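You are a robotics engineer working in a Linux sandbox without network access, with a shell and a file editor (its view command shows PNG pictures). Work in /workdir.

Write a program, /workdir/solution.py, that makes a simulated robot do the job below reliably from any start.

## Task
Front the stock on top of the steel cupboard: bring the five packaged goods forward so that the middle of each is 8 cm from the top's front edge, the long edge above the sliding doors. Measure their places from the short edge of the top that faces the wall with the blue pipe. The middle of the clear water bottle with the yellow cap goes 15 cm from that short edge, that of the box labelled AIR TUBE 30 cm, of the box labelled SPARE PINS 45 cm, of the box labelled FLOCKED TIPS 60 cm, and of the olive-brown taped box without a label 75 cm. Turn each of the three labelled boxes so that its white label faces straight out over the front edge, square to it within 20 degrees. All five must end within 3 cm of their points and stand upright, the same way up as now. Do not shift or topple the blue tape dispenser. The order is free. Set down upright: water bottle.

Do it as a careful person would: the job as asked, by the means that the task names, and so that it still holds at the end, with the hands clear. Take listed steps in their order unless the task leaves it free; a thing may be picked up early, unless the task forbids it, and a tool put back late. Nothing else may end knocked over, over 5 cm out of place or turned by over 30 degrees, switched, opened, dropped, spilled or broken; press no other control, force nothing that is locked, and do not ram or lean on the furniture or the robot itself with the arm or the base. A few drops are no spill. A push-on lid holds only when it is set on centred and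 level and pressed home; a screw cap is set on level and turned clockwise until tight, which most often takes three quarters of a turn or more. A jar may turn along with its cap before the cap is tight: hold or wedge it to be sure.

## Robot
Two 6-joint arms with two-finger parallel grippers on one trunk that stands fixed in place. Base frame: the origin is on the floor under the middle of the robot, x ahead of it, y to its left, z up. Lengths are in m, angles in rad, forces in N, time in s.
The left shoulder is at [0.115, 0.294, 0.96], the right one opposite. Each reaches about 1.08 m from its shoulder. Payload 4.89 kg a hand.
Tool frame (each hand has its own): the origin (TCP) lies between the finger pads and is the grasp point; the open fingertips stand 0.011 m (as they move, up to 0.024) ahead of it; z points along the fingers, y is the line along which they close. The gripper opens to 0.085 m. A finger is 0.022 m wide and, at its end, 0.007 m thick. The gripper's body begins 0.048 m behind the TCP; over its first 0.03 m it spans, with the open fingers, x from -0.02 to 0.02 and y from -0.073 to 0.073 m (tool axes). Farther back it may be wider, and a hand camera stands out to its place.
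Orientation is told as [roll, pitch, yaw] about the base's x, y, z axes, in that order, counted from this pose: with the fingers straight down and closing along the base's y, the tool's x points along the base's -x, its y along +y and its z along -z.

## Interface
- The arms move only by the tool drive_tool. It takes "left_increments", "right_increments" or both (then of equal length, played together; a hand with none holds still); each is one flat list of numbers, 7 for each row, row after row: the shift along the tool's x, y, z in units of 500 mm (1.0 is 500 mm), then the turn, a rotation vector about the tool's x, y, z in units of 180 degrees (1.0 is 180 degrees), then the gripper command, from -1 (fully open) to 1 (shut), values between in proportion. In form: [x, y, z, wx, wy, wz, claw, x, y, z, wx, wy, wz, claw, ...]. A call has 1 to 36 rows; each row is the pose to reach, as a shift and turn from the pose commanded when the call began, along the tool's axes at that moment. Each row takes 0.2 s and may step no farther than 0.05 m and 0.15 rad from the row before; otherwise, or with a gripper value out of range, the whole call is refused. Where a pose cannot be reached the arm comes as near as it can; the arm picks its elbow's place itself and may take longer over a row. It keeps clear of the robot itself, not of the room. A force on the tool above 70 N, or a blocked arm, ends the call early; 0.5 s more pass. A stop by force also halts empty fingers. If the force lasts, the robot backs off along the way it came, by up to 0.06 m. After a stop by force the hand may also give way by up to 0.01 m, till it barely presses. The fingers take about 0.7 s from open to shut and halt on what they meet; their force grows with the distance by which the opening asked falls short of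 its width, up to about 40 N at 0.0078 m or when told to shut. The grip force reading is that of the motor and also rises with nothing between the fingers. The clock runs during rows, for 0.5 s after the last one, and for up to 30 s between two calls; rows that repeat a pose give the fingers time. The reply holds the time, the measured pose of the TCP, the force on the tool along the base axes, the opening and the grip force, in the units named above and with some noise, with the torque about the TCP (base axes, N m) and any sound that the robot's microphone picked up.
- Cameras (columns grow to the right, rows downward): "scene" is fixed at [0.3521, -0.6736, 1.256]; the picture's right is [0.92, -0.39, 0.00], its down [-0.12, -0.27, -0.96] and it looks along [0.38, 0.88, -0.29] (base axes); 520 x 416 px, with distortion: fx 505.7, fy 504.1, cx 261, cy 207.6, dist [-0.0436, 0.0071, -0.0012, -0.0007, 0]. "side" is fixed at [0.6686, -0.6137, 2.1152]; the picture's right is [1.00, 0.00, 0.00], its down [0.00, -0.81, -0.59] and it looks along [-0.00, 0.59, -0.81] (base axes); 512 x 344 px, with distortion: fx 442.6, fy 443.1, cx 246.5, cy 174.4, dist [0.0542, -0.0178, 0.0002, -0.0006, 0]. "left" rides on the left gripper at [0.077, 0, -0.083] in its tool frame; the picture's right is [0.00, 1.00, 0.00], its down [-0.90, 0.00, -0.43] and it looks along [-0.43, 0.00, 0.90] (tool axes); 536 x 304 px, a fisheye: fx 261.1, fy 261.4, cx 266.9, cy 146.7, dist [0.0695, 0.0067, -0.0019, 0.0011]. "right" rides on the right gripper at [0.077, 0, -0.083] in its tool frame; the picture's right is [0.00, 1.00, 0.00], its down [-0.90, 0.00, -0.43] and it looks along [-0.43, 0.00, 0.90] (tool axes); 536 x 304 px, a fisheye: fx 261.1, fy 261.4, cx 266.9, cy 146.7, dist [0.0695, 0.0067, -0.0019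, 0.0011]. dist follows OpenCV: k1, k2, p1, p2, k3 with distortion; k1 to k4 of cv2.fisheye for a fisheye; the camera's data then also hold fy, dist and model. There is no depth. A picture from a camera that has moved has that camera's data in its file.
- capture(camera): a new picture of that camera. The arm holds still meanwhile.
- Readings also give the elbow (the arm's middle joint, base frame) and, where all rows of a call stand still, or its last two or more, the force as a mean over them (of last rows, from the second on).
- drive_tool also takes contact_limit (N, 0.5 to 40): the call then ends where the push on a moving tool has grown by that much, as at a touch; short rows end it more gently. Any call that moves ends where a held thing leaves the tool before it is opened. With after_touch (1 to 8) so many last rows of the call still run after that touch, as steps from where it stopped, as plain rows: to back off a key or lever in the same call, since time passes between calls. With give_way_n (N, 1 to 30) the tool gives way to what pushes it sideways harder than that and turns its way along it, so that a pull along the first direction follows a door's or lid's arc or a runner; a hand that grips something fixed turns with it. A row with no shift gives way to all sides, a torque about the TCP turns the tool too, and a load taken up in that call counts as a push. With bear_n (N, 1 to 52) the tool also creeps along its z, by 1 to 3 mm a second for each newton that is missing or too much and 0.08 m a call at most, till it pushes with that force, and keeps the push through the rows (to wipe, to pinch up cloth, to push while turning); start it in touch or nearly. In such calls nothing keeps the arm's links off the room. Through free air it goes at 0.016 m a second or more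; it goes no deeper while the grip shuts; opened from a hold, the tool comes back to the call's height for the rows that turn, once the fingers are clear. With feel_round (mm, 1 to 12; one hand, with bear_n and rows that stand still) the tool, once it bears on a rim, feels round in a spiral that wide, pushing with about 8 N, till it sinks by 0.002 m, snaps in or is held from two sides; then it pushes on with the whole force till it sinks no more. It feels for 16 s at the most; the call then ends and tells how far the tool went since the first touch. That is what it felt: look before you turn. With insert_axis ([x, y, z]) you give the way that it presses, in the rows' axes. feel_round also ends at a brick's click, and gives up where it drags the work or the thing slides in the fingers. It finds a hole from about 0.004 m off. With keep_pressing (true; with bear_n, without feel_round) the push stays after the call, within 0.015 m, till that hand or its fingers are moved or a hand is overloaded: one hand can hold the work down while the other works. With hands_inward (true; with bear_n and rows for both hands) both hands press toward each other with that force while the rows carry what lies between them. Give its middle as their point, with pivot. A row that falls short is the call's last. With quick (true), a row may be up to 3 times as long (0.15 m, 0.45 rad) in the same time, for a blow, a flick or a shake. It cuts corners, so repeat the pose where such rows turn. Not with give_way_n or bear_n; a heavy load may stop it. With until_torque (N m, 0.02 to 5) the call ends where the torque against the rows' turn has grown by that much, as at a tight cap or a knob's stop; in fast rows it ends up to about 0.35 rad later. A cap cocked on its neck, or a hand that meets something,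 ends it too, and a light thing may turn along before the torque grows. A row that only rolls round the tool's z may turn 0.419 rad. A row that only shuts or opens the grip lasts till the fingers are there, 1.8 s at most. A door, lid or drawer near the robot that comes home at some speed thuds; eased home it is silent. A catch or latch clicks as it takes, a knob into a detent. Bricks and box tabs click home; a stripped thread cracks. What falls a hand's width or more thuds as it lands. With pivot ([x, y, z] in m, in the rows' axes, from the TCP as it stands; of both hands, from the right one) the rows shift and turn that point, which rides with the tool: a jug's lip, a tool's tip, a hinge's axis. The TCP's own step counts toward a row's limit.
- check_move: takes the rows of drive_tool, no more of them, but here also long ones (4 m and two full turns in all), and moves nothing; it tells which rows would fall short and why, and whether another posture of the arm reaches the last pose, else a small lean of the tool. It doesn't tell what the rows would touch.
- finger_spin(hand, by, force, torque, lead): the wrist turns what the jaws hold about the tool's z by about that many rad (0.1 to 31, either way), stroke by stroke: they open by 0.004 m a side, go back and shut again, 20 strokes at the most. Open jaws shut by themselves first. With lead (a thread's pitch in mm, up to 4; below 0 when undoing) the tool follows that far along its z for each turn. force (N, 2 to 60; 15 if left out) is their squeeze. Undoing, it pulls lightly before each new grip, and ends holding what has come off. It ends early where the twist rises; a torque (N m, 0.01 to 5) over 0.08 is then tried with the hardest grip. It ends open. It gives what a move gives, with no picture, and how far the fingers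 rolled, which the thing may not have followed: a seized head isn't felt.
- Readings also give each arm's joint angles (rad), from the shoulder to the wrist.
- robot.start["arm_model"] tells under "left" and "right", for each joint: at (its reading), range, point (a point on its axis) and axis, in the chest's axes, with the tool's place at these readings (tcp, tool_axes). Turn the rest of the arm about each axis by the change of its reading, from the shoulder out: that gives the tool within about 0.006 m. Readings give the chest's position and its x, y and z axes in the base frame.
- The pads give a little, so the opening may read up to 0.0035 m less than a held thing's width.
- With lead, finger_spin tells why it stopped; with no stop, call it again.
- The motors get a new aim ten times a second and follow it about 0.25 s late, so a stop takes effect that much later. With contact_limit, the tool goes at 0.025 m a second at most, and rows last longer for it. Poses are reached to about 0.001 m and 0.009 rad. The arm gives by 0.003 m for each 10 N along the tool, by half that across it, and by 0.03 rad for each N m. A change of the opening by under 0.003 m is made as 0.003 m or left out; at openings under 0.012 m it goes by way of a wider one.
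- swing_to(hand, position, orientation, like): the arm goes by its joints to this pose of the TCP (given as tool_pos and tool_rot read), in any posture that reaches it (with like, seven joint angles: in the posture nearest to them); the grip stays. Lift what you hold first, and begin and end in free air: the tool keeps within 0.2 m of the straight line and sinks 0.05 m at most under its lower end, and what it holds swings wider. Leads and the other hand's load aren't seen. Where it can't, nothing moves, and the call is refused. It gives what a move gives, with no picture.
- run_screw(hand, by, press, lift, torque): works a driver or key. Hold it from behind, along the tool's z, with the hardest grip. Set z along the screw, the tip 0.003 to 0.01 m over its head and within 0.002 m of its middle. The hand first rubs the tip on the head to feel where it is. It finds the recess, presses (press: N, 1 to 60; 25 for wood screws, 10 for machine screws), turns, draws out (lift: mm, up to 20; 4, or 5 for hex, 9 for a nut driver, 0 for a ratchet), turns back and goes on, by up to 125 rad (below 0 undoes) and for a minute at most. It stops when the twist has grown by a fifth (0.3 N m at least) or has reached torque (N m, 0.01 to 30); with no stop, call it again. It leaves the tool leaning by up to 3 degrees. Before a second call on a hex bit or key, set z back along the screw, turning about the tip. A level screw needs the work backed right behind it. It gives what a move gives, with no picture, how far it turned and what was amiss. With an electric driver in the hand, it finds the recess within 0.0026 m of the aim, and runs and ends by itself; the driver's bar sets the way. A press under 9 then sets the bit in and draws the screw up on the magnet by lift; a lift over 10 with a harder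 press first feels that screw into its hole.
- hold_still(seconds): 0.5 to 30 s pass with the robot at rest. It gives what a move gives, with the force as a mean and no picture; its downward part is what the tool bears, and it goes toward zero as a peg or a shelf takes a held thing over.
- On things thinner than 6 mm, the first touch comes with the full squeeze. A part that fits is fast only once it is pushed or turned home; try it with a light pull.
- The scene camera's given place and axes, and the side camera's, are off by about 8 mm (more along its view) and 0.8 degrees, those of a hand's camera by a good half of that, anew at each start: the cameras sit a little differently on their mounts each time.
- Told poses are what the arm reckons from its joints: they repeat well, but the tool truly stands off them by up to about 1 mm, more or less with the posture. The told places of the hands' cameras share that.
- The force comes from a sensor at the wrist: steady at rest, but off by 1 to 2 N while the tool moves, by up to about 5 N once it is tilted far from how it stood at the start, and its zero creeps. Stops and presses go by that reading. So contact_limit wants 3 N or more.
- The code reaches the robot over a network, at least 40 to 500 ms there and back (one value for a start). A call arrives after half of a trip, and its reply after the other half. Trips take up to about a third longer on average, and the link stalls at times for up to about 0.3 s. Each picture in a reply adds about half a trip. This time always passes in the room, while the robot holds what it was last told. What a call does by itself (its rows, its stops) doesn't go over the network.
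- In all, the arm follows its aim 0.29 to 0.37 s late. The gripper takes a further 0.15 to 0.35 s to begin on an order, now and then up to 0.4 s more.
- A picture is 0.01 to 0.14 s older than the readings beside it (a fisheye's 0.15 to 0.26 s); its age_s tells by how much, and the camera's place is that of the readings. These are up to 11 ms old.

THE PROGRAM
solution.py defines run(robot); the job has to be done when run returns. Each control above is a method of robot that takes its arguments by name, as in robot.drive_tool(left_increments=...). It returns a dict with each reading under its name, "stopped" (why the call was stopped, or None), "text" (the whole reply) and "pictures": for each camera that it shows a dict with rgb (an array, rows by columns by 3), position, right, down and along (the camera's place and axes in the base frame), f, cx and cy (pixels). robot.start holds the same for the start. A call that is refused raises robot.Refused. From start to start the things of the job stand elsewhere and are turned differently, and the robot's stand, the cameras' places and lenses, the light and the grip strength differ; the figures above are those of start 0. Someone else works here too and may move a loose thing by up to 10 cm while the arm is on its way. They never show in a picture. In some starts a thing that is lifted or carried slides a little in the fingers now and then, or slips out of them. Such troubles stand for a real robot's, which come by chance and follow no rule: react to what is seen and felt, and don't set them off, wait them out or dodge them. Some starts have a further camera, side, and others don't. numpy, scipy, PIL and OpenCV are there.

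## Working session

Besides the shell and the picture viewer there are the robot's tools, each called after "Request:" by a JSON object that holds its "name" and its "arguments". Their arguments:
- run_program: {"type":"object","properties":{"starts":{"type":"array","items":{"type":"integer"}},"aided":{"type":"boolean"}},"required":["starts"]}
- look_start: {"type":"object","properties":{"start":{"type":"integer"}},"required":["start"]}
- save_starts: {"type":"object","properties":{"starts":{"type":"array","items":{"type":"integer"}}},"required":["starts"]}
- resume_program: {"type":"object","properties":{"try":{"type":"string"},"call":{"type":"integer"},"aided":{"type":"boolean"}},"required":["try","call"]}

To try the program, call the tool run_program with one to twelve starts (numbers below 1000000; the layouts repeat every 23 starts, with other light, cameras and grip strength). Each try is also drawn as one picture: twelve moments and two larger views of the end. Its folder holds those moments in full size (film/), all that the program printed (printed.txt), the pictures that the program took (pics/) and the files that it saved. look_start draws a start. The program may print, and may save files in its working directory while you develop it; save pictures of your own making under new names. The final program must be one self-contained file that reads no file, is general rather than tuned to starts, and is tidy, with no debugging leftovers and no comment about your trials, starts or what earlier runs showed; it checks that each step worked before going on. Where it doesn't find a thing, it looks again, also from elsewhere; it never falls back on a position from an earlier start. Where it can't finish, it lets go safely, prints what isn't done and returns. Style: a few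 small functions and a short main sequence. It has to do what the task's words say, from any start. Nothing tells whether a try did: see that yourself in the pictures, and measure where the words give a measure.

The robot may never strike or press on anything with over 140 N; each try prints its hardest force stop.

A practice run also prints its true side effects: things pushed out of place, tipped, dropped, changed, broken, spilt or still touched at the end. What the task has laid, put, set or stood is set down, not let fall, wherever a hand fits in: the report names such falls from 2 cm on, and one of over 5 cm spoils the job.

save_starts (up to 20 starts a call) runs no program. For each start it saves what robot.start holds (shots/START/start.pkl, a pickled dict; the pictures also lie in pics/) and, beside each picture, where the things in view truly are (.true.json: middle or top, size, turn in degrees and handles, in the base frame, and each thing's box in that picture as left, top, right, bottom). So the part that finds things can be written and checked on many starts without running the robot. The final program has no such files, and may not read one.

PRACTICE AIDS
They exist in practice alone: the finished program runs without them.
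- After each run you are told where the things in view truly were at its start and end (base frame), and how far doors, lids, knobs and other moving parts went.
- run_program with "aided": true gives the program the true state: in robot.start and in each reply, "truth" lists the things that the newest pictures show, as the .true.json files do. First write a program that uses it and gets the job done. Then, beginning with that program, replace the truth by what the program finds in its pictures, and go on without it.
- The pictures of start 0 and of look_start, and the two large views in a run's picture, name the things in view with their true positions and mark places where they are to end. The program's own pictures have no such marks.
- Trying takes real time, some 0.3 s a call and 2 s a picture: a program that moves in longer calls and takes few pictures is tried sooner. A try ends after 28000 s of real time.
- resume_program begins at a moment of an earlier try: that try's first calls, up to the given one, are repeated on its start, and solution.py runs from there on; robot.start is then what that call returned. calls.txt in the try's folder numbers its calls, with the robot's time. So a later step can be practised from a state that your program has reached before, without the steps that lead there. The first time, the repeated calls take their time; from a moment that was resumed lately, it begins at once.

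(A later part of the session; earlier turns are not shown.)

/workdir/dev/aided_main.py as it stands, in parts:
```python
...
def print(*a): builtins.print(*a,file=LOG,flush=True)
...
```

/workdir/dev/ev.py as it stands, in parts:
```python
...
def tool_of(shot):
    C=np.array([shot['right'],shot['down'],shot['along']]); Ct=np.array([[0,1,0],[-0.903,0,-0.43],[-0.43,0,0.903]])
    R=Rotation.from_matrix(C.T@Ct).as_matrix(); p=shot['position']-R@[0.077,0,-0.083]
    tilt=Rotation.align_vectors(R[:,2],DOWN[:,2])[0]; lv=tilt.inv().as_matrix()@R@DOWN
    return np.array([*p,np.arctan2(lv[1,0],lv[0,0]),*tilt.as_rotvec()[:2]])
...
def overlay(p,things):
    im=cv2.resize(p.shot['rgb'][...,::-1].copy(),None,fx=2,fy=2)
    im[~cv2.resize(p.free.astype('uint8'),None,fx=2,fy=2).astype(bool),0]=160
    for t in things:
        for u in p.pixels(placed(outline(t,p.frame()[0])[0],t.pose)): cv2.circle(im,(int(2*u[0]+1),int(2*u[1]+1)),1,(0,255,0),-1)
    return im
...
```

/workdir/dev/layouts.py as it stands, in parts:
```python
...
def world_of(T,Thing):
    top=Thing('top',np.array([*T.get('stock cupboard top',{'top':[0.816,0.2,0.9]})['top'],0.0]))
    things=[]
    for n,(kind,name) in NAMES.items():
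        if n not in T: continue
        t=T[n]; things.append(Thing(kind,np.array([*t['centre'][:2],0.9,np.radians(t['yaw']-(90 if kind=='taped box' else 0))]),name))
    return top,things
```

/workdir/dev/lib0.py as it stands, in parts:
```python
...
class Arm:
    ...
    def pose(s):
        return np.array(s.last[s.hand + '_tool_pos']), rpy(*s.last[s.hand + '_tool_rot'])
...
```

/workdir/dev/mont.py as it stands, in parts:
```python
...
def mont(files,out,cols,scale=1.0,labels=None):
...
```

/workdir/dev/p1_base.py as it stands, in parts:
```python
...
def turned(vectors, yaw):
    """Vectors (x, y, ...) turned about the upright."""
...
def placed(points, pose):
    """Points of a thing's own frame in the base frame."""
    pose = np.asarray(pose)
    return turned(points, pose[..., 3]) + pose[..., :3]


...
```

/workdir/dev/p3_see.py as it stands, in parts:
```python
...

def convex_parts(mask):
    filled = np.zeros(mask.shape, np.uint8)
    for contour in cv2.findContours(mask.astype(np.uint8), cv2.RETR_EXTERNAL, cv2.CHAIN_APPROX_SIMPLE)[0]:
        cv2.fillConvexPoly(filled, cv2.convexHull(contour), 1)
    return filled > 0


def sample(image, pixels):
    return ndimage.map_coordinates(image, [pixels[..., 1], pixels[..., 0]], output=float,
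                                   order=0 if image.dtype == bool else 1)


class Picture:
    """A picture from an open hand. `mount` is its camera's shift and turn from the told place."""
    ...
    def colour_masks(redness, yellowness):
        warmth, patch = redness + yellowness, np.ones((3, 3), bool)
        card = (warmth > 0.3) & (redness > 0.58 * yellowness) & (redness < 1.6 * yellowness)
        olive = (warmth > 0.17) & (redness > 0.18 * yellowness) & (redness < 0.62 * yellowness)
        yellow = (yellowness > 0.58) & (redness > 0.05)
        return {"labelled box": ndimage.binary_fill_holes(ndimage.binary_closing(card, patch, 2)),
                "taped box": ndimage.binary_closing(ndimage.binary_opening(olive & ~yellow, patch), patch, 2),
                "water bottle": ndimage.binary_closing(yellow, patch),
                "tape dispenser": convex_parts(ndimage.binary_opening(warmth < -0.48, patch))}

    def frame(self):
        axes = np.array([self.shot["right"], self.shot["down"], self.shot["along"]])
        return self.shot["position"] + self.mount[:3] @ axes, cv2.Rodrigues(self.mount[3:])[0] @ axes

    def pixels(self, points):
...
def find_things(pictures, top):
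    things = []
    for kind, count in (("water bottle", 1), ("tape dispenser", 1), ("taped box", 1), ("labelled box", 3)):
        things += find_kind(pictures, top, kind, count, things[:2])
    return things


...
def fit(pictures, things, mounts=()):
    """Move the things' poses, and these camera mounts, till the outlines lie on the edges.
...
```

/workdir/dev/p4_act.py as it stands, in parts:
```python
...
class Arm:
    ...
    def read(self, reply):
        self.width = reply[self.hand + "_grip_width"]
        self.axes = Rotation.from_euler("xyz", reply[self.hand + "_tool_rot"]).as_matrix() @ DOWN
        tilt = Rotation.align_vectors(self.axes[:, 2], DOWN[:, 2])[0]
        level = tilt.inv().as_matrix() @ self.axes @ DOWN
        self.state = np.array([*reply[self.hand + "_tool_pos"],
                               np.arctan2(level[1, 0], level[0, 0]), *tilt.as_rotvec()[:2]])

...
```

```bash
cd /workdir; export OMP_NUM_THREADS=1 OPENBLAS_NUM_THREADS=1; cat dev/layouts.py dev/mont.py; time python dev/ev.py 'runs/008*' x
```

```text
import json,glob,numpy as np
def truth_of(s):
    T={}
    for k in (s,s+23):
        for f in glob.glob(f'shots/{k}/pics/*.true.json'):
            for t in json.load(open(f))['things']: T[t['name']]=t
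    if 'stock cupboard top' not in T: T['stock cupboard top']={'top':[0.816,0.2,0.9]}
    return T
NAMES={'water bottle':('water bottle','water bottle'),'box of air tube':('labelled box','AIR TUBE'),'box of spare pins':('labelled box','SPARE PINS'),'box of flocked tips':('labelled box','FLOCKED TIPS'),'small taped box':('taped box','taped box'),'tape dispenser':('tape dispenser','tape dispenser')}
def world_of(T,Thing):
    top=Thing('top',np.array([*T.get('stock cupboard top',{'top':[0.816,0.2,0.9]})['top'],0.0]))
    things=[]
    for n,(kind,name) in NAMES.items():
        if n not in T: continue
        t=T[n]; things.append(Thing(kind,np.array([*t['centre'][:2],0.9,np.radians(t['yaw']-(90 if kind=='taped box' else 0))]),name))
    return top,things
import sys,cv2,numpy as np
def mont(files,out,cols,scale=1.0,labels=None):
    ims=[cv2.imread(f) if isinstance(f,str) else f for f in files]
    ims=[cv2.resize(i,None,fx=scale,fy=scale,interpolation=cv2.INTER_CUBIC if scale>1 else cv2.INTER_AREA) for i in ims]
    h=max(i.shape[0] for i in ims); w=max(i.shape[1] for i in ims)
    rows=(len(ims)+cols-1)//cols
    M=np.zeros((rows*h,cols*w,3),np.uint8)
    for k,i in enumerate(ims):
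        r,c=divmod(k,cols); M[r*h:r*h+i.shape[0],c*w:c*w+i.shape[1]]=i
        if labels: cv2.putText(M,str(labels[k]),(c*w+3,r*h+14),0,0.5,(0,255,255),1)
    cv2.imwrite(out,M)
if __name__=='__main__':
    mont(sys.argv[4:],sys.argv[1],int(sys.argv[2]),float(sys.argv[3]),[f[-28:] for f in sys.argv[4:]])
runs/008_start0/shots.pkl top [ 5.  2.  0. -0.]
  rough wat 4.0,-1.0,0  | AIR 5.0,-6.0,-10  | SPA -1.0,3.0,2  | FLO 6.0,0.0,-1  | tap 1.0,0.0,0  | tap 0.0,1.0,-1 
  fine  wat 4.7,-1.6,0 20/20 | AIR -0.7,0.8,-0 246/296 | SPA -1.2,0.7,-0 360/410 | FLO -0.6,0.3,0 271/311 | tap -0.1,1.2,0 233/242 | tap 2.0,1.4,-0 254/418
  top [ 5.  0.  0. -0.] mounts [array([-0.5, -0.1, -0.5, -0.6,  4.2,  2.2]), array([-1.7,  0.5, -2.7,  5.7, -5.2, -1.8])] 1.8s
    pre SPA -0.2,0.5,-0 60/60
    sur wat -344.0,-267.0,0 0/20 | AIR -1.9,1.1,0 50/52 | SPA 245.1,75.1,-35 50/52 | FLO -76.9,343.1,-6 50/52 | tap -0.1,0.9,-0 37/37 | tap 0.4,-1.1,0 35/53
    pre wat 0.3,0.9,0 20/20
    sur wat 0.1,3.2,0 17/20 | AIR -1.5,1.0,0 48/52 | SPA 18.9,0.3,-1 35/60 | FLO -76.5,343.0,-6 48/52 | tap -0.5,1.1,-0 36/36 | tap 1.6,-1.7,-1 38/53
    pre AIR -1.5,1.3,0 60/60
    sur wat -0.2,3.7,0 17/20 | AIR -3.0,1.7,0 56/60 | SPA 19.8,0.7,-0 34/60 | FLO -302.2,268.7,29 34/60 | tap -0.5,-1.1,-0 50/50 | tap 0.7,-0.7,0 39/53
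    pre tap -1.8,1.3,0 46/46
    sur wat 0.2,3.8,0 19/20 | AIR -2.4,1.7,-0 56/60 | SPA 20.0,0.2,-0 35/60 | FLO -302.0,268.2,29 35/60 | tap -0.6,-0.9,2 58/58 | tap 0.9,-0.8,0 37/53
    pre FLO 1.0,0.6,0 60/60
    sur wat -79.0,-275.0,0 0/20 | AIR -1.2,-148.0,0 42/44 | SPA -1.2,1.0,0 42/44 | FLO 8.1,-29.4,-89 24/39 | tap 1.2,0.4,0 50/58 | tap 5.0,1.4,-2 42/62
    pre FLO -0.6,1.3,0 60/60
    sur wat -79.0,-275.0,0 0/20 | AIR -1.2,-148.0,0 39/44 | SPA -1.2,1.0,0 39/44 | FLO -304.2,387.0,29 39/44 | tap 1.0,0.4,0 58/58 | tap 5.0,1.3,-2 43/62
    pre FLO -0.1,2.4,0 58/60
    sur wat -79.0,-275.0,0 0/20 | AIR -1.6,-147.8,0 39/43 | SPA -1.6,1.2,0 39/43 | FLO -0.6,0.6,1 51/60 | tap 1.0,0.4,1 52/58 | tap 5.1,1.8,-3 38/59
runs/008_start1/shots.pkl top [ 7.  2.  0. -0.]
  rough wat 5.0,2.0,0  | AIR 5.0,-5.0,-2  | SPA 7.0,5.0,2  | FLO 7.0,-1.0,7  | tap -1.0,0.0,0  | tap -6.0,7.0,2 
  fine  wat -0.8,3.3,0 65/84 | AIR 0.6,3.5,0 257/286 | SPA 0.1,1.7,-0 343/380 | FLO 0.4,0.1,0 161/170 | tap 1.0,1.4,-0 345/349 | tap 2.9,1.6,-1 223/333
  top [ 5.  2.  0. -0.] mounts [array([ 3.2, -5. , -4.7,  4.2,  2.3,  2.7]), array([  0.1,   1.3, -10.9,  -4.2,  -2.9,  -5.4])] 1.9s
    pre wat -0.4,3.0,0 20/20
    sur wat 0.6,5.1,0 17/20 | AIR 5.8,-0.1,-10 32/53 | SPA -0.2,1.8,0 47/60 | FLO -188.2,231.8,65 47/60 | tap 1.1,1.5,-1 54/54 | tap 3.5,-2.3,1 29/53
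    pre SPA 1.0,3.7,-0 60/60
    sur wat 1.0,5.5,0 18/20 | AIR 6.4,0.2,-10 34/52 | SPA -0.5,3.2,-0 48/60 | FLO -324.5,225.2,30 48/60 | tap 2.4,1.5,-1 58/58 | tap 3.4,-1.7,1 31/53
    pre AIR -0.9,2.5,-0 60/60
    sur wat 0.7,5.8,0 19/20 | AIR 1.2,6.2,-2 44/60 | SPA 20.9,3.2,-0 34/60 | FLO -303.1,225.2,30 34/60 | tap 2.6,1.9,-1 58/58 | tap 3.6,-0.9,1 31/54
    pre tap 0.5,4.5,0 58/58
    sur wat 0.4,5.8,0 19/20 | AIR 2.0,6.8,-4 36/60 | SPA -1.1,3.5,0 47/60 | FLO -325.1,225.5,30 47/60 | tap 0.3,2.5,-1 58/58 | tap 3.0,-1.2,1 31/53
    pre tap 1.2,3.8,-0 55/58
    sur wat 0.8,5.7,0 18/20 | AIR -1.0,4.0,0 55/60 | SPA -0.9,3.4,0 47/60 | FLO -324.9,225.4,30 47/60 | tap -0.8,1.6,1 58/58 | tap 3.5,-1.0,1 31/53
    pre FLO -1.4,-0.0,0 60/60
    sur wat -79.0,-268.0,0 0/20 | AIR -3.0,-148.2,-1 41/44 | SPA -2.0,1.8,-1 41/44 | FLO -1.1,0.4,-0 60/60 | tap -2.4,-1.1,0 58/58 | tap 1.7,-1.2,-1 33/52
    pre FLO 2.2,3.6,0 58/58
    sur wat 1.1,5.5,0 16/20 | AIR -0.2,4.4,-0 43/60 | SPA -0.4,3.3,-0 44/57 | FLO 5.9,-0.3,11 22/53 | tap -0.9,2.3,1 48/50 | tap 3.5,-1.9,1 30/53
runs/008_start21/shots.pkl top [ 3.  0.  0. -0.]
  rough wat 2.0,3.0,0  | AIR 4.0,-4.0,-2  | SPA 10.0,5.0,2  | FLO 2.0,-5.0,0  | tap 4.0,2.0,0  | tap 2.0,1.0,5 
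  fine  wat -0.8,1.6,0 36/40 | AIR -0.3,1.7,0 232/246 | SPA -0.2,1.4,0 307/346 | FLO -1.1,1.1,-0 386/431 | tap -0.2,1.1,0 344/349 | tap 3.5,0.3,-0 211/320
  top [ 5.  2.  0. -0.] mounts [array([ 4.1, -1.9,  3.2,  3.2,  2.7,  3.2]), array([ 3.5,  2.8,  9.5, -6.4,  8. , -1. ])] 1.6s
    pre wat -0.9,1.0,0 20/20
    sur wat 0.5,4.7,0 20/20 | AIR 8.7,-2.2,-13 23/42 | SPA -0.2,1.3,-0 40/40 | FLO -0.7,0.2,-0 59/60 | tap -0.2,1.0,0 58/58 | tap 3.4,3.0,2 34/50
    pre FLO -1.0,2.9,-0 60/60
    sur wat -74.0,-461.0,0 0/20 | AIR 0.5,2.5,-1 60/60 | SPA -157.5,39.5,-71 60/60 | FLO 161.5,363.5,-36 60/60 | tap -0.8,2.4,0 53/58 | tap 2.3,-1.9,0 23/27
    pre AIR -0.8,0.4,0 60/60
    sur wat 0.5,4.3,0 20/20 | AIR -0.8,1.4,-0 58/60 | SPA -0.0,0.9,-0 49/49 | FLO -1.8,0.3,2 41/60 | tap -0.3,0.9,0 58/58 | tap 3.1,3.0,2 31/50
    pre tap -1.5,0.6,0 58/58
    sur wat 0.4,4.2,0 19/20 | AIR -0.4,1.5,-0 43/60 | SPA -0.2,1.1,-0 48/48 | FLO -2.3,0.3,1 34/52 | tap -0.6,0.6,4 36/50 | tap 2.3,4.1,1 33/50
    pre SPA -0.9,0.8,0 43/60
    sur wat 0.3,3.9,0 18/20 | AIR -0.7,1.6,-0 57/60 | SPA -0.8,0.7,-0 60/60 | FLO 3.3,-1.1,11 22/53 | tap -1.0,0.1,4 37/51 | tap 1.8,3.9,0 31/50
    pre SPA -0.5,0.6,-0 60/60
    sur wat 0.5,4.3,0 19/20 | AIR -0.6,1.7,-0 54/60 | SPA -0.7,1.6,-0 60/60 | FLO 4.4,-1.3,12 18/53 | tap -1.2,0.5,4 36/52 | tap 2.8,3.4,2 32/50
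    pre SPA -0.3,1.1,-0 60/60
    sur wat 0.2,4.3,0 19/20 | AIR -0.3,1.9,0 37/60 | SPA 4.6,-2.5,7 31/55 | FLO 4.6,-0.9,13 20/52 | tap -1.4,0.8,4 39/52 | tap 1.9,3.7,1 33/50
runs/008_start22/shots.pkl top [ 5. -8.  0. -0.]
  rough wat 2.0,-3.0,0  | AIR 2.0,-8.0,-2  | SPA 9.0,1.0,2  | FLO 1.0,-3.0,0  | tap 3.0,0.0,0  | tap -5.0,-5.0,0 
  fine  wat 0.6,-0.2,0 39/40 | AIR 2.2,0.1,-0 128/131 | SPA 0.8,-0.5,-0 325/363 | FLO 0.5,-0.4,0 347/392 | tap 1.3,-1.6,-0 273/282 | tap 3.6,-0.5,-1 205/351
  top [ 7.  0.  0. -0.] mounts [array([ 2.2,  0.3, -4. , -7.2, -9.1,  7.9]), array([5.9, 6.7, 5.7, 0.1, 8.4, 2.4])] 1.8s
    pre FLO 0.4,-0.0,0 57/57
    sur wat -172.0,-255.0,0 0/20 | AIR -206.1,-337.6,71 44/60 | SPA 0.9,-0.6,1 44/60 | FLO 107.9,147.4,36 44/60 | tap MISSING | tap -0.2,14.7,-3 26/36
    pre wat 0.8,-0.6,0 20/20
    sur wat 1.0,0.9,0 17/20 | AIR -206.3,-338.0,71 44/60 | SPA 0.7,-1.0,1 44/60 | FLO 1.4,-1.0,2 44/60 | tap MISSING | tap -0.3,13.6,-3 24/37
    pre SPA 1.5,-0.8,-0 60/60
    sur wat 1.7,1.5,0 17/20 | AIR -314.0,-333.1,35 47/60 | SPA -0.0,-0.1,0 47/60 | FLO 0.9,-0.8,1 43/60 | tap MISSING | tap -1.1,14.5,-4 25/37
    pre AIR 1.0,0.1,-0 60/60
    sur wat 1.2,1.5,0 19/20 | AIR 1.7,2.0,-2 46/60 | SPA 20.7,-0.2,-0 35/60 | FLO 0.7,-0.5,1 44/60 | tap MISSING | tap -1.7,16.5,-5 23/39
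    pre tap 0.6,-0.1,-0 51/58
    sur wat 0.8,1.4,0 16/20 | AIR -0.3,-0.3,-0 53/60 | SPA -0.1,-0.1,0 48/60 | FLO 1.7,-1.2,3 44/60 | tap 2.1,-1.9,-0 43/44 | tap -1.4,16.1,-4 24/37
    pre tap 0.9,-0.3,-0 58/58
    sur wat 1.5,1.4,0 18/20 | AIR 2.8,2.1,-3 42/60 | SPA 0.4,-0.1,0 46/57 | FLO 6.6,-2.4,11 23/52 | tap 0.6,-0.1,1 49/51 | tap -0.9,15.1,-4 25/38
runs/008_start4/shots.pkl top [ 3.  0.  0. -0.]
  rough wat 81.0,-673.0,0  | AIR 5.0,-5.0,-2  | SPA 2.0,2.0,2  | FLO 7.0,-3.0,0  | tap 1.0,0.0,0  | tap -5.0,2.0,5 
  fine  wat 81.0,-673.0,0 0/0 | AIR -0.2,1.4,0 319/364 | SPA -0.9,1.0,0 353/407 | FLO -0.8,1.2,0 294/338 | tap -0.1,1.2,0 307/325 | tap 1.2,-1.3,-1 182/310
  top [ 5.  2.  0. -0.] mounts [array([ 1.3,  3.1,  2.1, -4.5, -2.7,  0.6]), array([-0.6,  1.8,  2.6, -7.7,  3.4,  0.8])] 1.9s
    pre SPA 0.0,0.5,-0 55/58
    sur wat -357.0,-447.0,0 0/20 | AIR -0.7,2.3,0 34/35 | SPA 152.9,60.6,-67 51/51 | FLO -1.1,0.6,-0 51/51 | tap -0.4,1.0,0 58/58 | tap -0.7,-1.2,0 36/62
    pre SPA 0.1,0.1,0 57/60
    sur wat -377.0,-359.0,0 0/20 | AIR -0.5,1.9,-0 35/36 | SPA 174.4,-106.7,-30 51/51 | FLO -0.6,0.3,0 51/51 | tap -0.2,0.8,-0 58/58 | tap 0.3,-1.7,0 34/62
    pre FLO 0.1,3.5,-0 54/54
    sur wat -377.0,-531.0,0 0/20 | AIR 7.8,-8.8,-11 24/32 | SPA 8.3,4.9,-12 22/59 | FLO -1.3,1.2,0 24/25 | tap 1.3,3.3,1 42/47 | tap 2.1,-0.7,1 34/47
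    pre wat 2.4,1.4,0 20/20
    sur wat 0.5,4.2,0 19/20 | AIR -0.5,1.6,1 31/35 | SPA 8.3,-6.2,-16 23/53 | FLO 3.6,-1.5,8 31/60 | tap -0.5,0.4,-0 58/58 | tap 0.7,-3.3,1 38/62
    pre tap -1.1,2.3,-0 58/58
    sur wat 1.2,4.3,0 19/20 | AIR -0.3,1.1,0 35/36 | SPA -0.6,0.3,0 44/59 | FLO 4.2,-3.3,10 25/53 | tap -0.4,-1.2,1 49/50 | tap 0.5,-3.3,1 37/62
    pre AIR -0.2,0.9,0 46/60
    sur wat 0.3,4.9,0 20/20 | AIR -223.9,-297.4,29 46/60 | SPA -1.9,0.6,0 46/60 | FLO 2.2,-2.2,10 23/51 | tap -1.9,-0.8,1 49/50 | tap -1.2,-1.7,0 34/62
    pre AIR -0.6,1.3,0 60/60
    sur wat 0.5,5.0,0 16/20 | AIR 18.2,6.2,1 28/60 | SPA 18.3,0.8,-0 32/57 | FLO 4.9,-2.1,11 21/51 | tap 0.1,0.1,1 50/51 | tap 0.8,-1.8,1 38/62
runs/008_start7/shots.pkl top [ 4.   4.5  0.  20. ]
  rough wat 4.3,-5.5,0  | AIR 2.6,-2.1,-1  | SPA -2.3,-1.4,4  | FLO 1.7,1.1,1  | tap 0.5,4.2,1  | tap -5.9,3.1,-3 
  fine  wat -0.9,1.3,0 34/40 | AIR -1.1,2.3,0 185/219 | SPA -1.1,1.6,0 329/332 | FLO -0.9,1.0,0 424/464 | tap -0.2,1.7,0 324/325 | tap 2.2,1.8,2 217/383
  top [ 3.  2.  0. -0.] mounts [array([ 5. , -3.8,  5.6,  2.1,  1.8, -1.8]), array([ 0.2,  0.2, -3.9,  1.3,  9.1, -8.3])] 1.8s
    pre wat -1.4,0.7,0 20/20
    sur wat -2.2,2.7,0 17/20 | AIR 6.7,-3.1,-15 22/43 | SPA -2.1,0.9,0 56/56 | FLO -1.1,0.1,0 60/60 | tap -0.1,0.6,-1 57/58 | tap 3.7,-2.9,1 38/52
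    pre FLO -1.6,1.8,0 60/60
    sur wat -1.8,3.6,0 18/20 | AIR 6.5,-2.2,-15 23/43 | SPA -1.7,1.6,0 58/58 | FLO -0.7,0.6,2 44/60 | tap -0.0,1.5,-2 56/58 | tap 4.7,-2.2,1 39/52
    pre SPA -0.3,0.9,0 60/60
    sur wat -1.5,3.1,0 15/20 | AIR 7.2,-2.6,-14 24/42 | SPA -1.7,1.2,0 47/59 | FLO 2.1,0.7,6 38/58 | tap -0.3,1.2,-1 58/58 | tap 4.2,-2.7,1 39/51
    pre AIR -1.8,1.7,0 60/60
    sur wat -2.2,2.7,0 15/20 | AIR -2.0,2.0,0 49/60 | SPA -1.7,1.3,1 46/60 | FLO 2.8,0.6,7 34/58 | tap -0.3,1.5,-2 58/58 | tap 4.5,-2.2,1 39/51
    pre tap 0.5,1.8,0 58/58
    sur wat -2.2,2.8,0 18/20 | AIR -2.0,2.0,-0 50/60 | SPA -2.2,1.2,0 48/60 | FLO 1.2,0.8,5 38/58 | tap -2.0,1.6,1 58/58 | tap 3.8,-2.5,1 38/52
    pre tap -2.3,1.2,0 58/58
    sur wat -1.7,4.1,0 17/20 | AIR -1.7,2.2,-0 48/60 | SPA -1.6,1.5,0 43/56 | FLO 6.5,-0.8,12 20/51 | tap -0.1,1.7,2 48/51 | tap 4.9,-2.2,1 39/50
real	0m35.977s
user	0m35.269s
sys	0m0.347s
```

View /workdir/start0/pics/000_side.png

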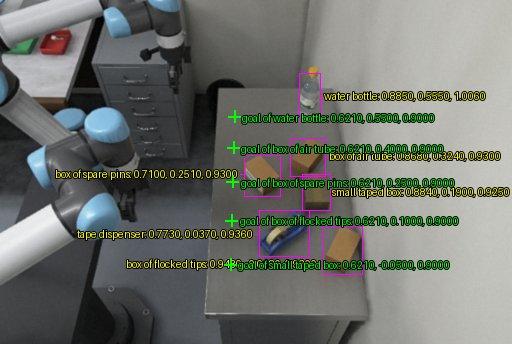

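```bash
cd /workdir; export OMP_NUM_THREADS=1 OPENBLAS_NUM_THREADS=1; cat > dev/t2.py <<'E'
import sys; sys.argv=['x']; sys.path.insert(0,'dev')
from ev import *
ims=[]
for run,idx in (('008_start0',3),('008_start1',6),('008_start4',2),('008_start21',4)):
    sh=pickle.load(open(f'runs/{run}/shots.pkl','rb'))
    s=[s for s in sh if s['tag']=='survey'][idx]
    p=Picture(s['pic'],tool_of(s['pic']),np.zeros(6))
    top=world_of(s['truth'],Thing)[0]
    th=find_things([p],top); sup=fit([p],th)
    ims.append(overlay(p,th))
    m=np.zeros(p.light.shape+(3,),np.uint8)
    for k,c in (('labelled box',(0,128,255)),('taped box',(0,128,0)),('water bottle',(0,255,255)),('tape dispenser',(255,0,0))): m[p.masks[k]]=c
    ims.append(cv2.resize(m,None,fx=2,fy=2,interpolation=0))
mont(ims,'dev/m.png',2,0.8)
E
python dev/t2.py
```

```text
(no output)
```

View /workdir/dev/m.png

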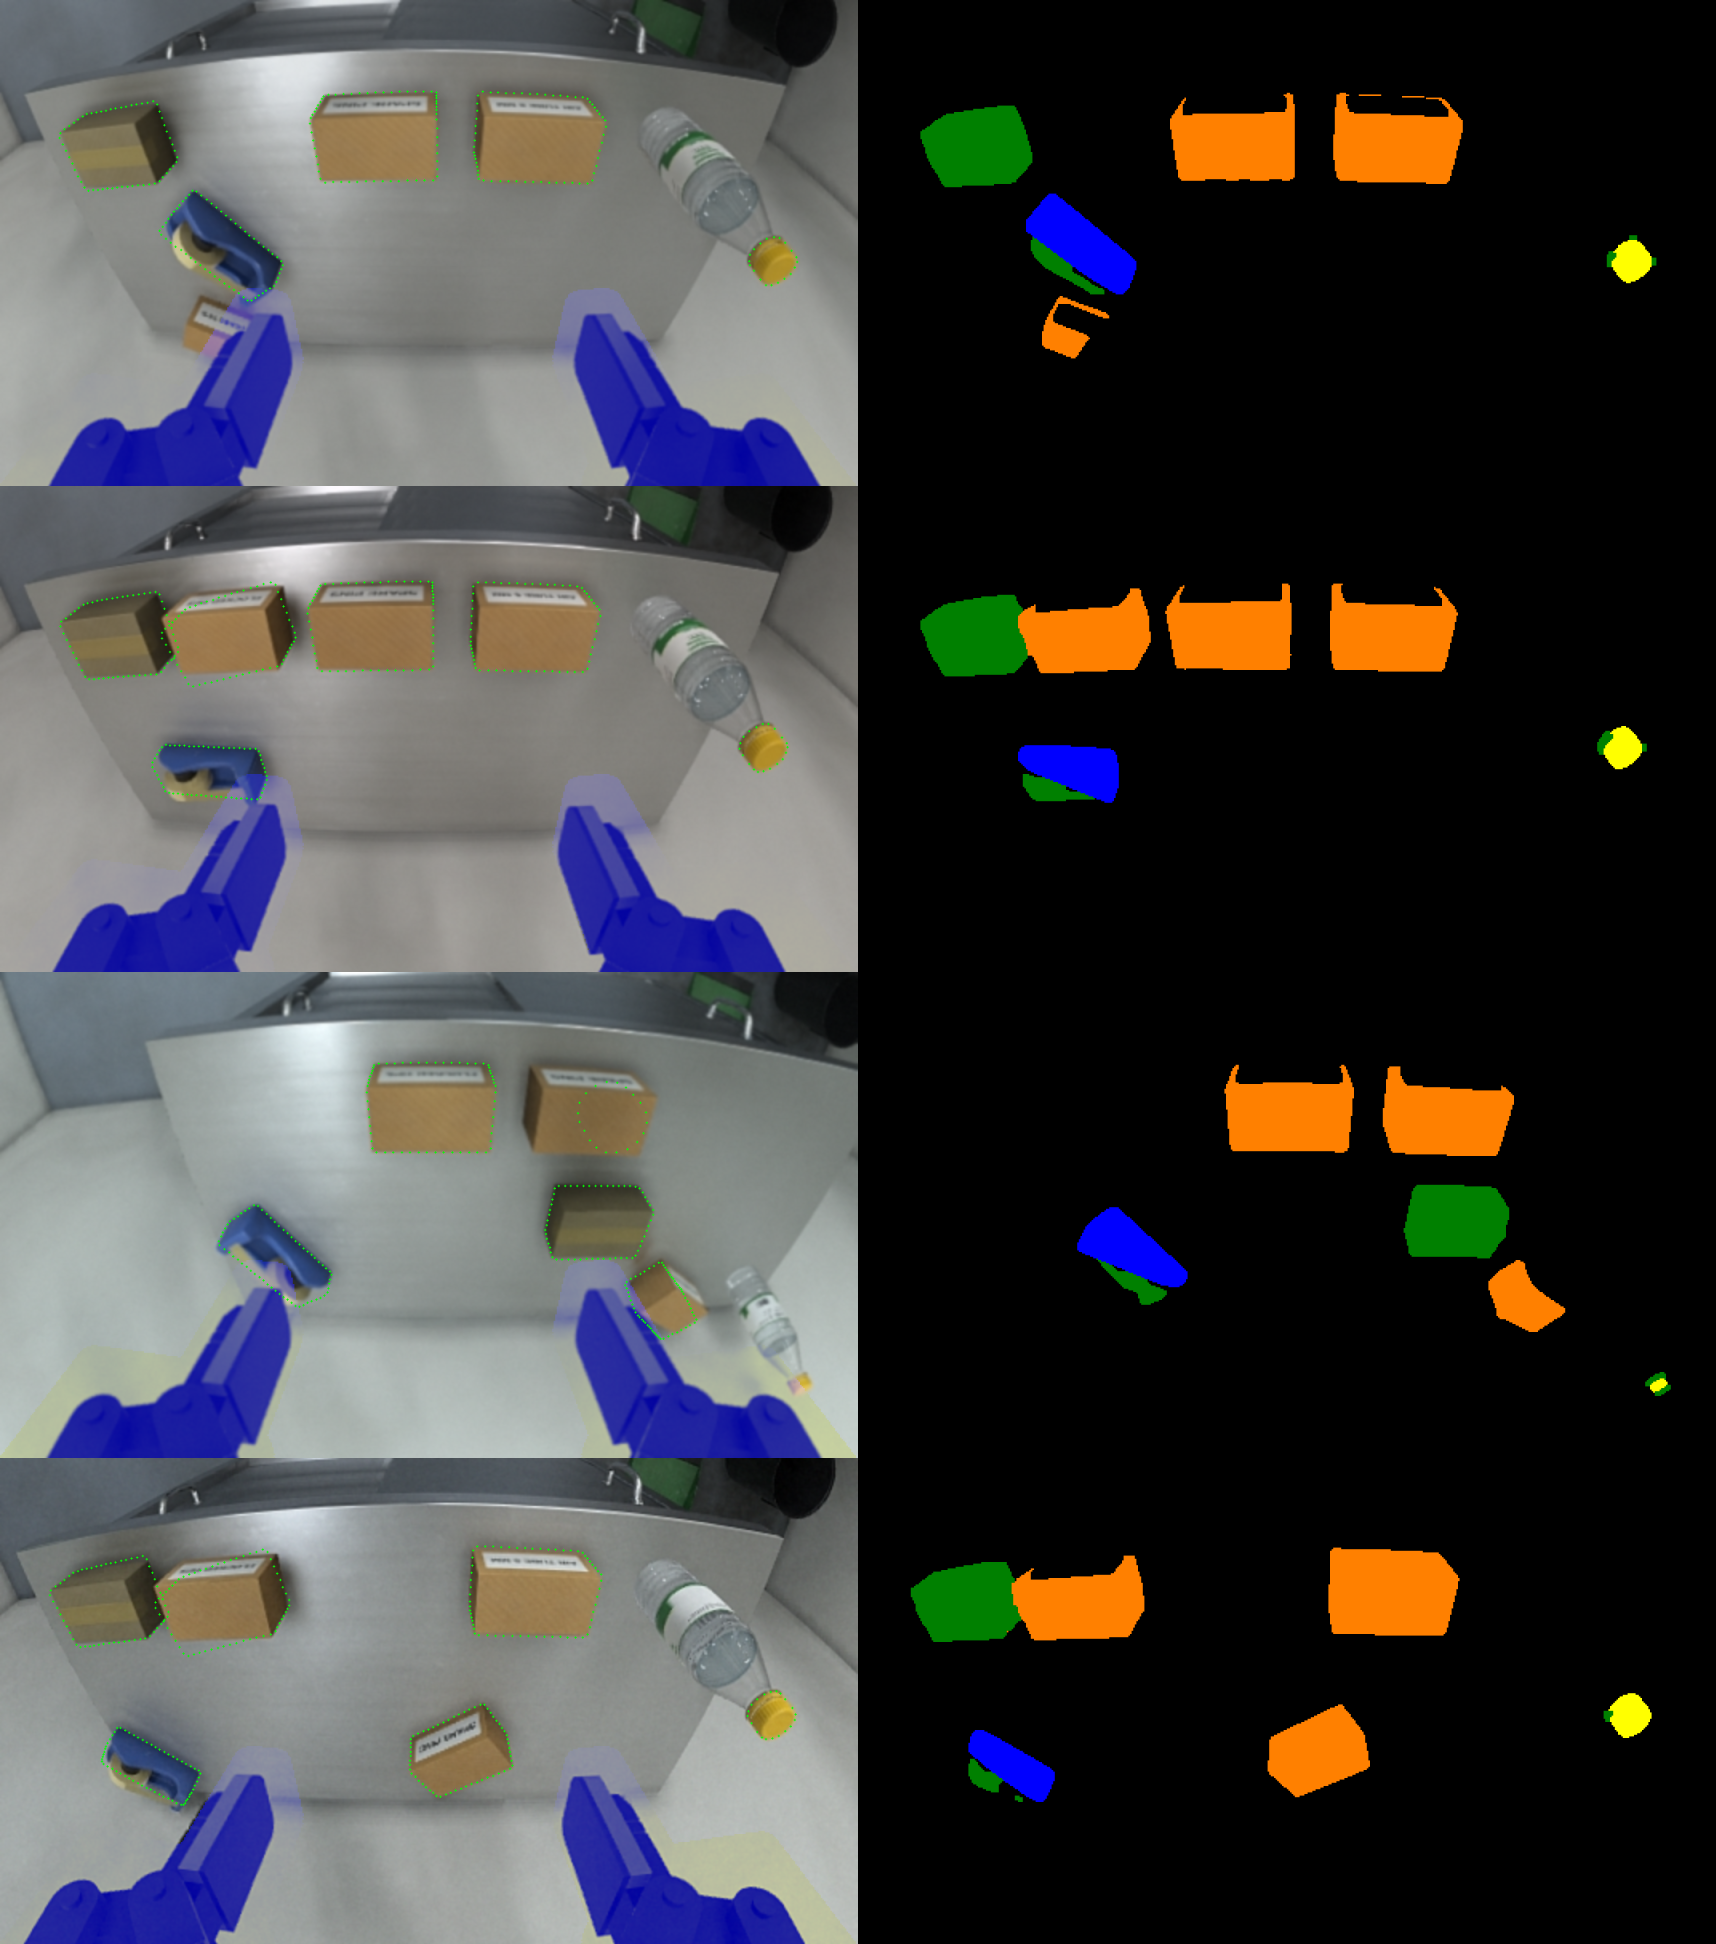

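```bash
cd /workdir; export OMP_NUM_THREADS=1 OPENBLAS_NUM_THREADS=1; python - <<'E'
import re
s=open('dev/p3_see.py').read()
s=s.replace('''def convex_parts(mask):
    filled = np.zeros(mask.shape, np.uint8)
    for contour in cv2.findContours(mask.astype(np.uint8), cv2.RETR_EXTERNAL, cv2.CHAIN_APPROX_SIMPLE)[0]:
        cv2.fillConvexPoly(filled, cv2.convexHull(contour), 1)
    return filled > 0
''','''def filled(mask, growth):
    """The mask without holes, each part made convex unless it would grow more than so many times."""
    result = np.zeros(mask.shape, np.uint8)
    for rim in cv2.findContours(mask.astype(np.uint8), cv2.RETR_EXTERNAL, cv2.CHAIN_APPROX_SIMPLE)[0]:
        hull = cv2.convexHull(rim)
        cv2.fillPoly(result, [hull if cv2.contourArea(hull) < growth * cv2.contourArea(rim) else rim], 1)
    return result > 0
''')
s=s.replace('ndimage.binary_fill_holes(ndimage.binary_closing(card, patch, 2))','filled(ndimage.binary_closing(card, patch, 2), 1.3)')
s=s.replace('convex_parts(ndimage.binary_opening(warmth < -0.48, patch))','filled(ndimage.binary_opening(warmth < -0.48, patch), 5)')
open('dev/p3_see.py','w').write(s)
E
python dev/ev.py 'runs/008_start[01]' x | grep -v pre
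cat > dev/t3.py <<'E'
import sys; sys.argv=['x']; sys.path.insert(0,'dev')
from ev import *
best={}
for f in sorted(glob.glob('runs/008*/shots.pkl')):
    sh=pickle.load(open(f,'rb'))
    for s in sh:
        p=Picture(s['pic'],tool_of(s['pic']),np.zeros(6))
        _,th=world_of(s['truth'],Thing)
        for t in th:
            if t.kind!='labelled box': continue
            eye=turned(p.frame()[0]-t.pose[:3],-t.pose[3])-[0,-0.0325,0.03]; d=np.linalg.norm(eye); c=-eye[1]/d
            g=np.stack(np.meshgrid(np.linspace(-0.055,0.055,330),[-0.0325],np.linspace(0.06,0,180),indexing='ij'),-1)[:,0].transpose(1,0,2)
            if sample(p.free,p.pixels(placed(g[::20,::20],t.pose))).mean()<0.9 or c<0.3: continue
            best.setdefault(t.name,[]).append((c/d,p,t,th))
ims=[]
for n in best:
    for q,p,t,th in sorted(best[n],key=lambda e:-e[0])[:4]:
        fit([p],th)
        px=p.pixels(placed(g,t.pose)).astype(np.float32)
        ims.append(cv2.remap(p.shot['rgb'][...,::-1].copy(),px[...,0],px[...,1],cv2.INTER_CUBIC)); print(n,q)
mont(ims,'dev/m.png',4,1)
E
python dev/t3.py; python -c "import PIL,cv2; print(PIL.__version__,cv2.__version__)"; fc-list | head
```

```text
runs/008_start0/shots.pkl top [ 5.  2.  0. -0.]
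  rough wat 4.0,-1.0,0  | AIR 5.0,-6.0,-10  | SPA -1.0,3.0,2  | FLO 6.0,0.0,-1  | tap 1.0,0.0,0  | tap 0.0,1.0,-1 
  fine  wat 4.5,-1.6,0 19/20 | AIR -0.7,0.8,-0 246/296 | SPA -1.2,0.7,-0 372/410 | FLO -0.6,0.3,0 279/311 | tap -0.1,1.1,0 233/242 | tap 2.0,1.4,-0 253/418
  top [ 5.  0.  0. -0.] mounts [array([-0.5, -0.1, -0.6, -0.6,  4.1,  2.1]), array([-1.8,  0.5, -2.6,  5.7, -5.2, -1.9])] 1.8s
    sur wat -348.0,-299.0,0 0/20 | AIR -1.9,1.1,0 50/52 | SPA -1.9,-0.0,0 25/26 | FLO -76.9,343.1,-6 50/52 | tap -0.1,0.9,-0 37/37 | tap 0.4,-1.1,0 35/53
    sur wat 0.2,3.2,0 17/20 | AIR -1.5,1.0,0 48/52 | SPA -1.4,0.6,1 59/60 | FLO -76.5,343.0,-6 48/52 | tap -0.6,1.1,-0 36/36 | tap 1.6,-1.7,-1 38/53
    sur wat -0.1,3.7,0 17/20 | AIR -2.9,1.7,0 60/60 | SPA -1.5,0.7,1 59/60 | FLO -323.5,268.7,30 59/60 | tap -0.5,-1.1,-0 50/50 | tap 0.7,-0.7,0 39/53
    sur wat 0.2,3.8,0 19/20 | AIR -2.4,1.7,-0 60/60 | SPA -1.5,0.4,1 59/60 | FLO -323.5,268.4,30 59/60 | tap -0.7,-0.9,2 58/58 | tap 0.9,-0.8,0 37/53
    sur wat -79.0,-271.0,0 0/20 | AIR -1.7,-54.0,-1 6/9 | SPA -0.8,1.3,0 36/36 | FLO 8.0,-29.4,-89 24/39 | tap 1.2,0.4,0 50/58 | tap 5.0,1.4,-2 42/62
    sur wat -79.0,-275.0,0 0/20 | AIR -2.1,-55.7,-4 5/8 | SPA -0.7,1.3,0 36/36 | FLO -303.7,387.3,29 36/36 | tap 1.0,0.4,0 58/58 | tap 4.9,1.3,-2 43/62
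    sur wat -79.0,-275.0,0 0/20 | AIR -2.5,-42.9,-4 4/7 | SPA -1.4,1.3,1 35/36 | FLO -1.1,0.5,0 60/60 | tap 1.0,0.4,1 52/58 | tap 5.2,1.3,-2 43/62
runs/008_start1/shots.pkl top [ 7.  2.  0. -0.]
  rough wat 5.0,2.0,0  | AIR 1.0,-1.0,-2  | SPA 7.0,5.0,2  | FLO 3.0,-1.0,0  | tap -1.0,0.0,0  | tap -6.0,7.0,2 
  fine  wat -0.8,3.2,0 67/85 | AIR 0.4,3.6,0 271/286 | SPA 0.0,1.7,-0 353/379 | FLO 0.4,0.2,0 163/170 | tap 0.9,1.5,-0 344/348 | tap 3.0,1.7,-1 219/323
  top [ 5.  2.  0. -0.] mounts [array([ 3.3, -4.8, -4.6,  4. ,  2.3,  2.7]), array([  0.1,   1.4, -10.9,  -4.3,  -2.9,  -5.1])] 1.6s
    sur wat 0.6,5.1,0 17/20 | AIR 4.1,0.8,-7 35/54 | SPA -0.2,1.9,0 50/60 | FLO -188.2,231.9,65 50/60 | tap 0.8,1.6,-1 53/53 | tap 3.5,-2.1,1 29/53
    sur wat 1.0,5.5,0 18/20 | AIR 3.9,1.5,-6 36/53 | SPA -0.8,3.3,0 59/60 | FLO -324.8,225.3,30 59/60 | tap 2.4,1.6,-1 58/58 | tap 3.5,-1.6,1 31/53
    sur wat 0.7,5.7,0 20/20 | AIR -0.9,4.1,0 56/60 | SPA -0.6,3.4,-0 59/60 | FLO -324.6,225.4,30 59/60 | tap 2.5,2.0,-1 58/58 | tap 3.8,-1.0,1 31/53
    sur wat 0.5,5.8,0 19/20 | AIR -1.5,3.9,0 53/60 | SPA -1.1,3.5,0 60/60 | FLO -325.1,225.5,30 60/60 | tap 0.3,2.6,-1 58/58 | tap 3.0,-1.1,1 31/53
    sur wat 0.8,5.6,0 18/20 | AIR -0.9,4.1,0 58/60 | SPA -0.9,3.5,0 59/60 | FLO -324.9,225.5,30 59/60 | tap -0.7,1.7,1 58/58 | tap 3.5,-0.9,1 31/53
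    sur wat -79.0,-268.0,0 0/20 | AIR -2.8,-54.3,-2 6/9 | SPA -2.2,1.7,-0 36/36 | FLO -1.1,0.5,-0 60/60 | tap -2.4,-1.1,0 58/58 | tap 1.6,-1.2,-0 33/52
    sur wat 1.0,5.5,0 17/20 | AIR -0.7,4.0,0 55/60 | SPA -0.6,3.4,-0 59/60 | FLO -0.9,1.3,0 42/52 | tap -0.8,2.4,1 48/49 | tap 3.8,-1.2,1 30/51
SPARE PINS 2.2226007220339454
SPARE PINS 1.376357752411966
SPARE PINS 1.3654312366516597
SPARE PINS 1.3066701793211726
FLOCKED TIPS 2.4001932757461737
FLOCKED TIPS 2.3743647221315745
FLOCKED TIPS 2.3452399213046604
FLOCKED TIPS 2.1720267319395874
AIR TUBE 1.9091277957742132
AIR TUBE 1.7677206282265638
AIR TUBE 1.6325215274206366
AIR TUBE 1.4938824120748222
12.3.0 4.12.0bash: fc-list: command not found
```

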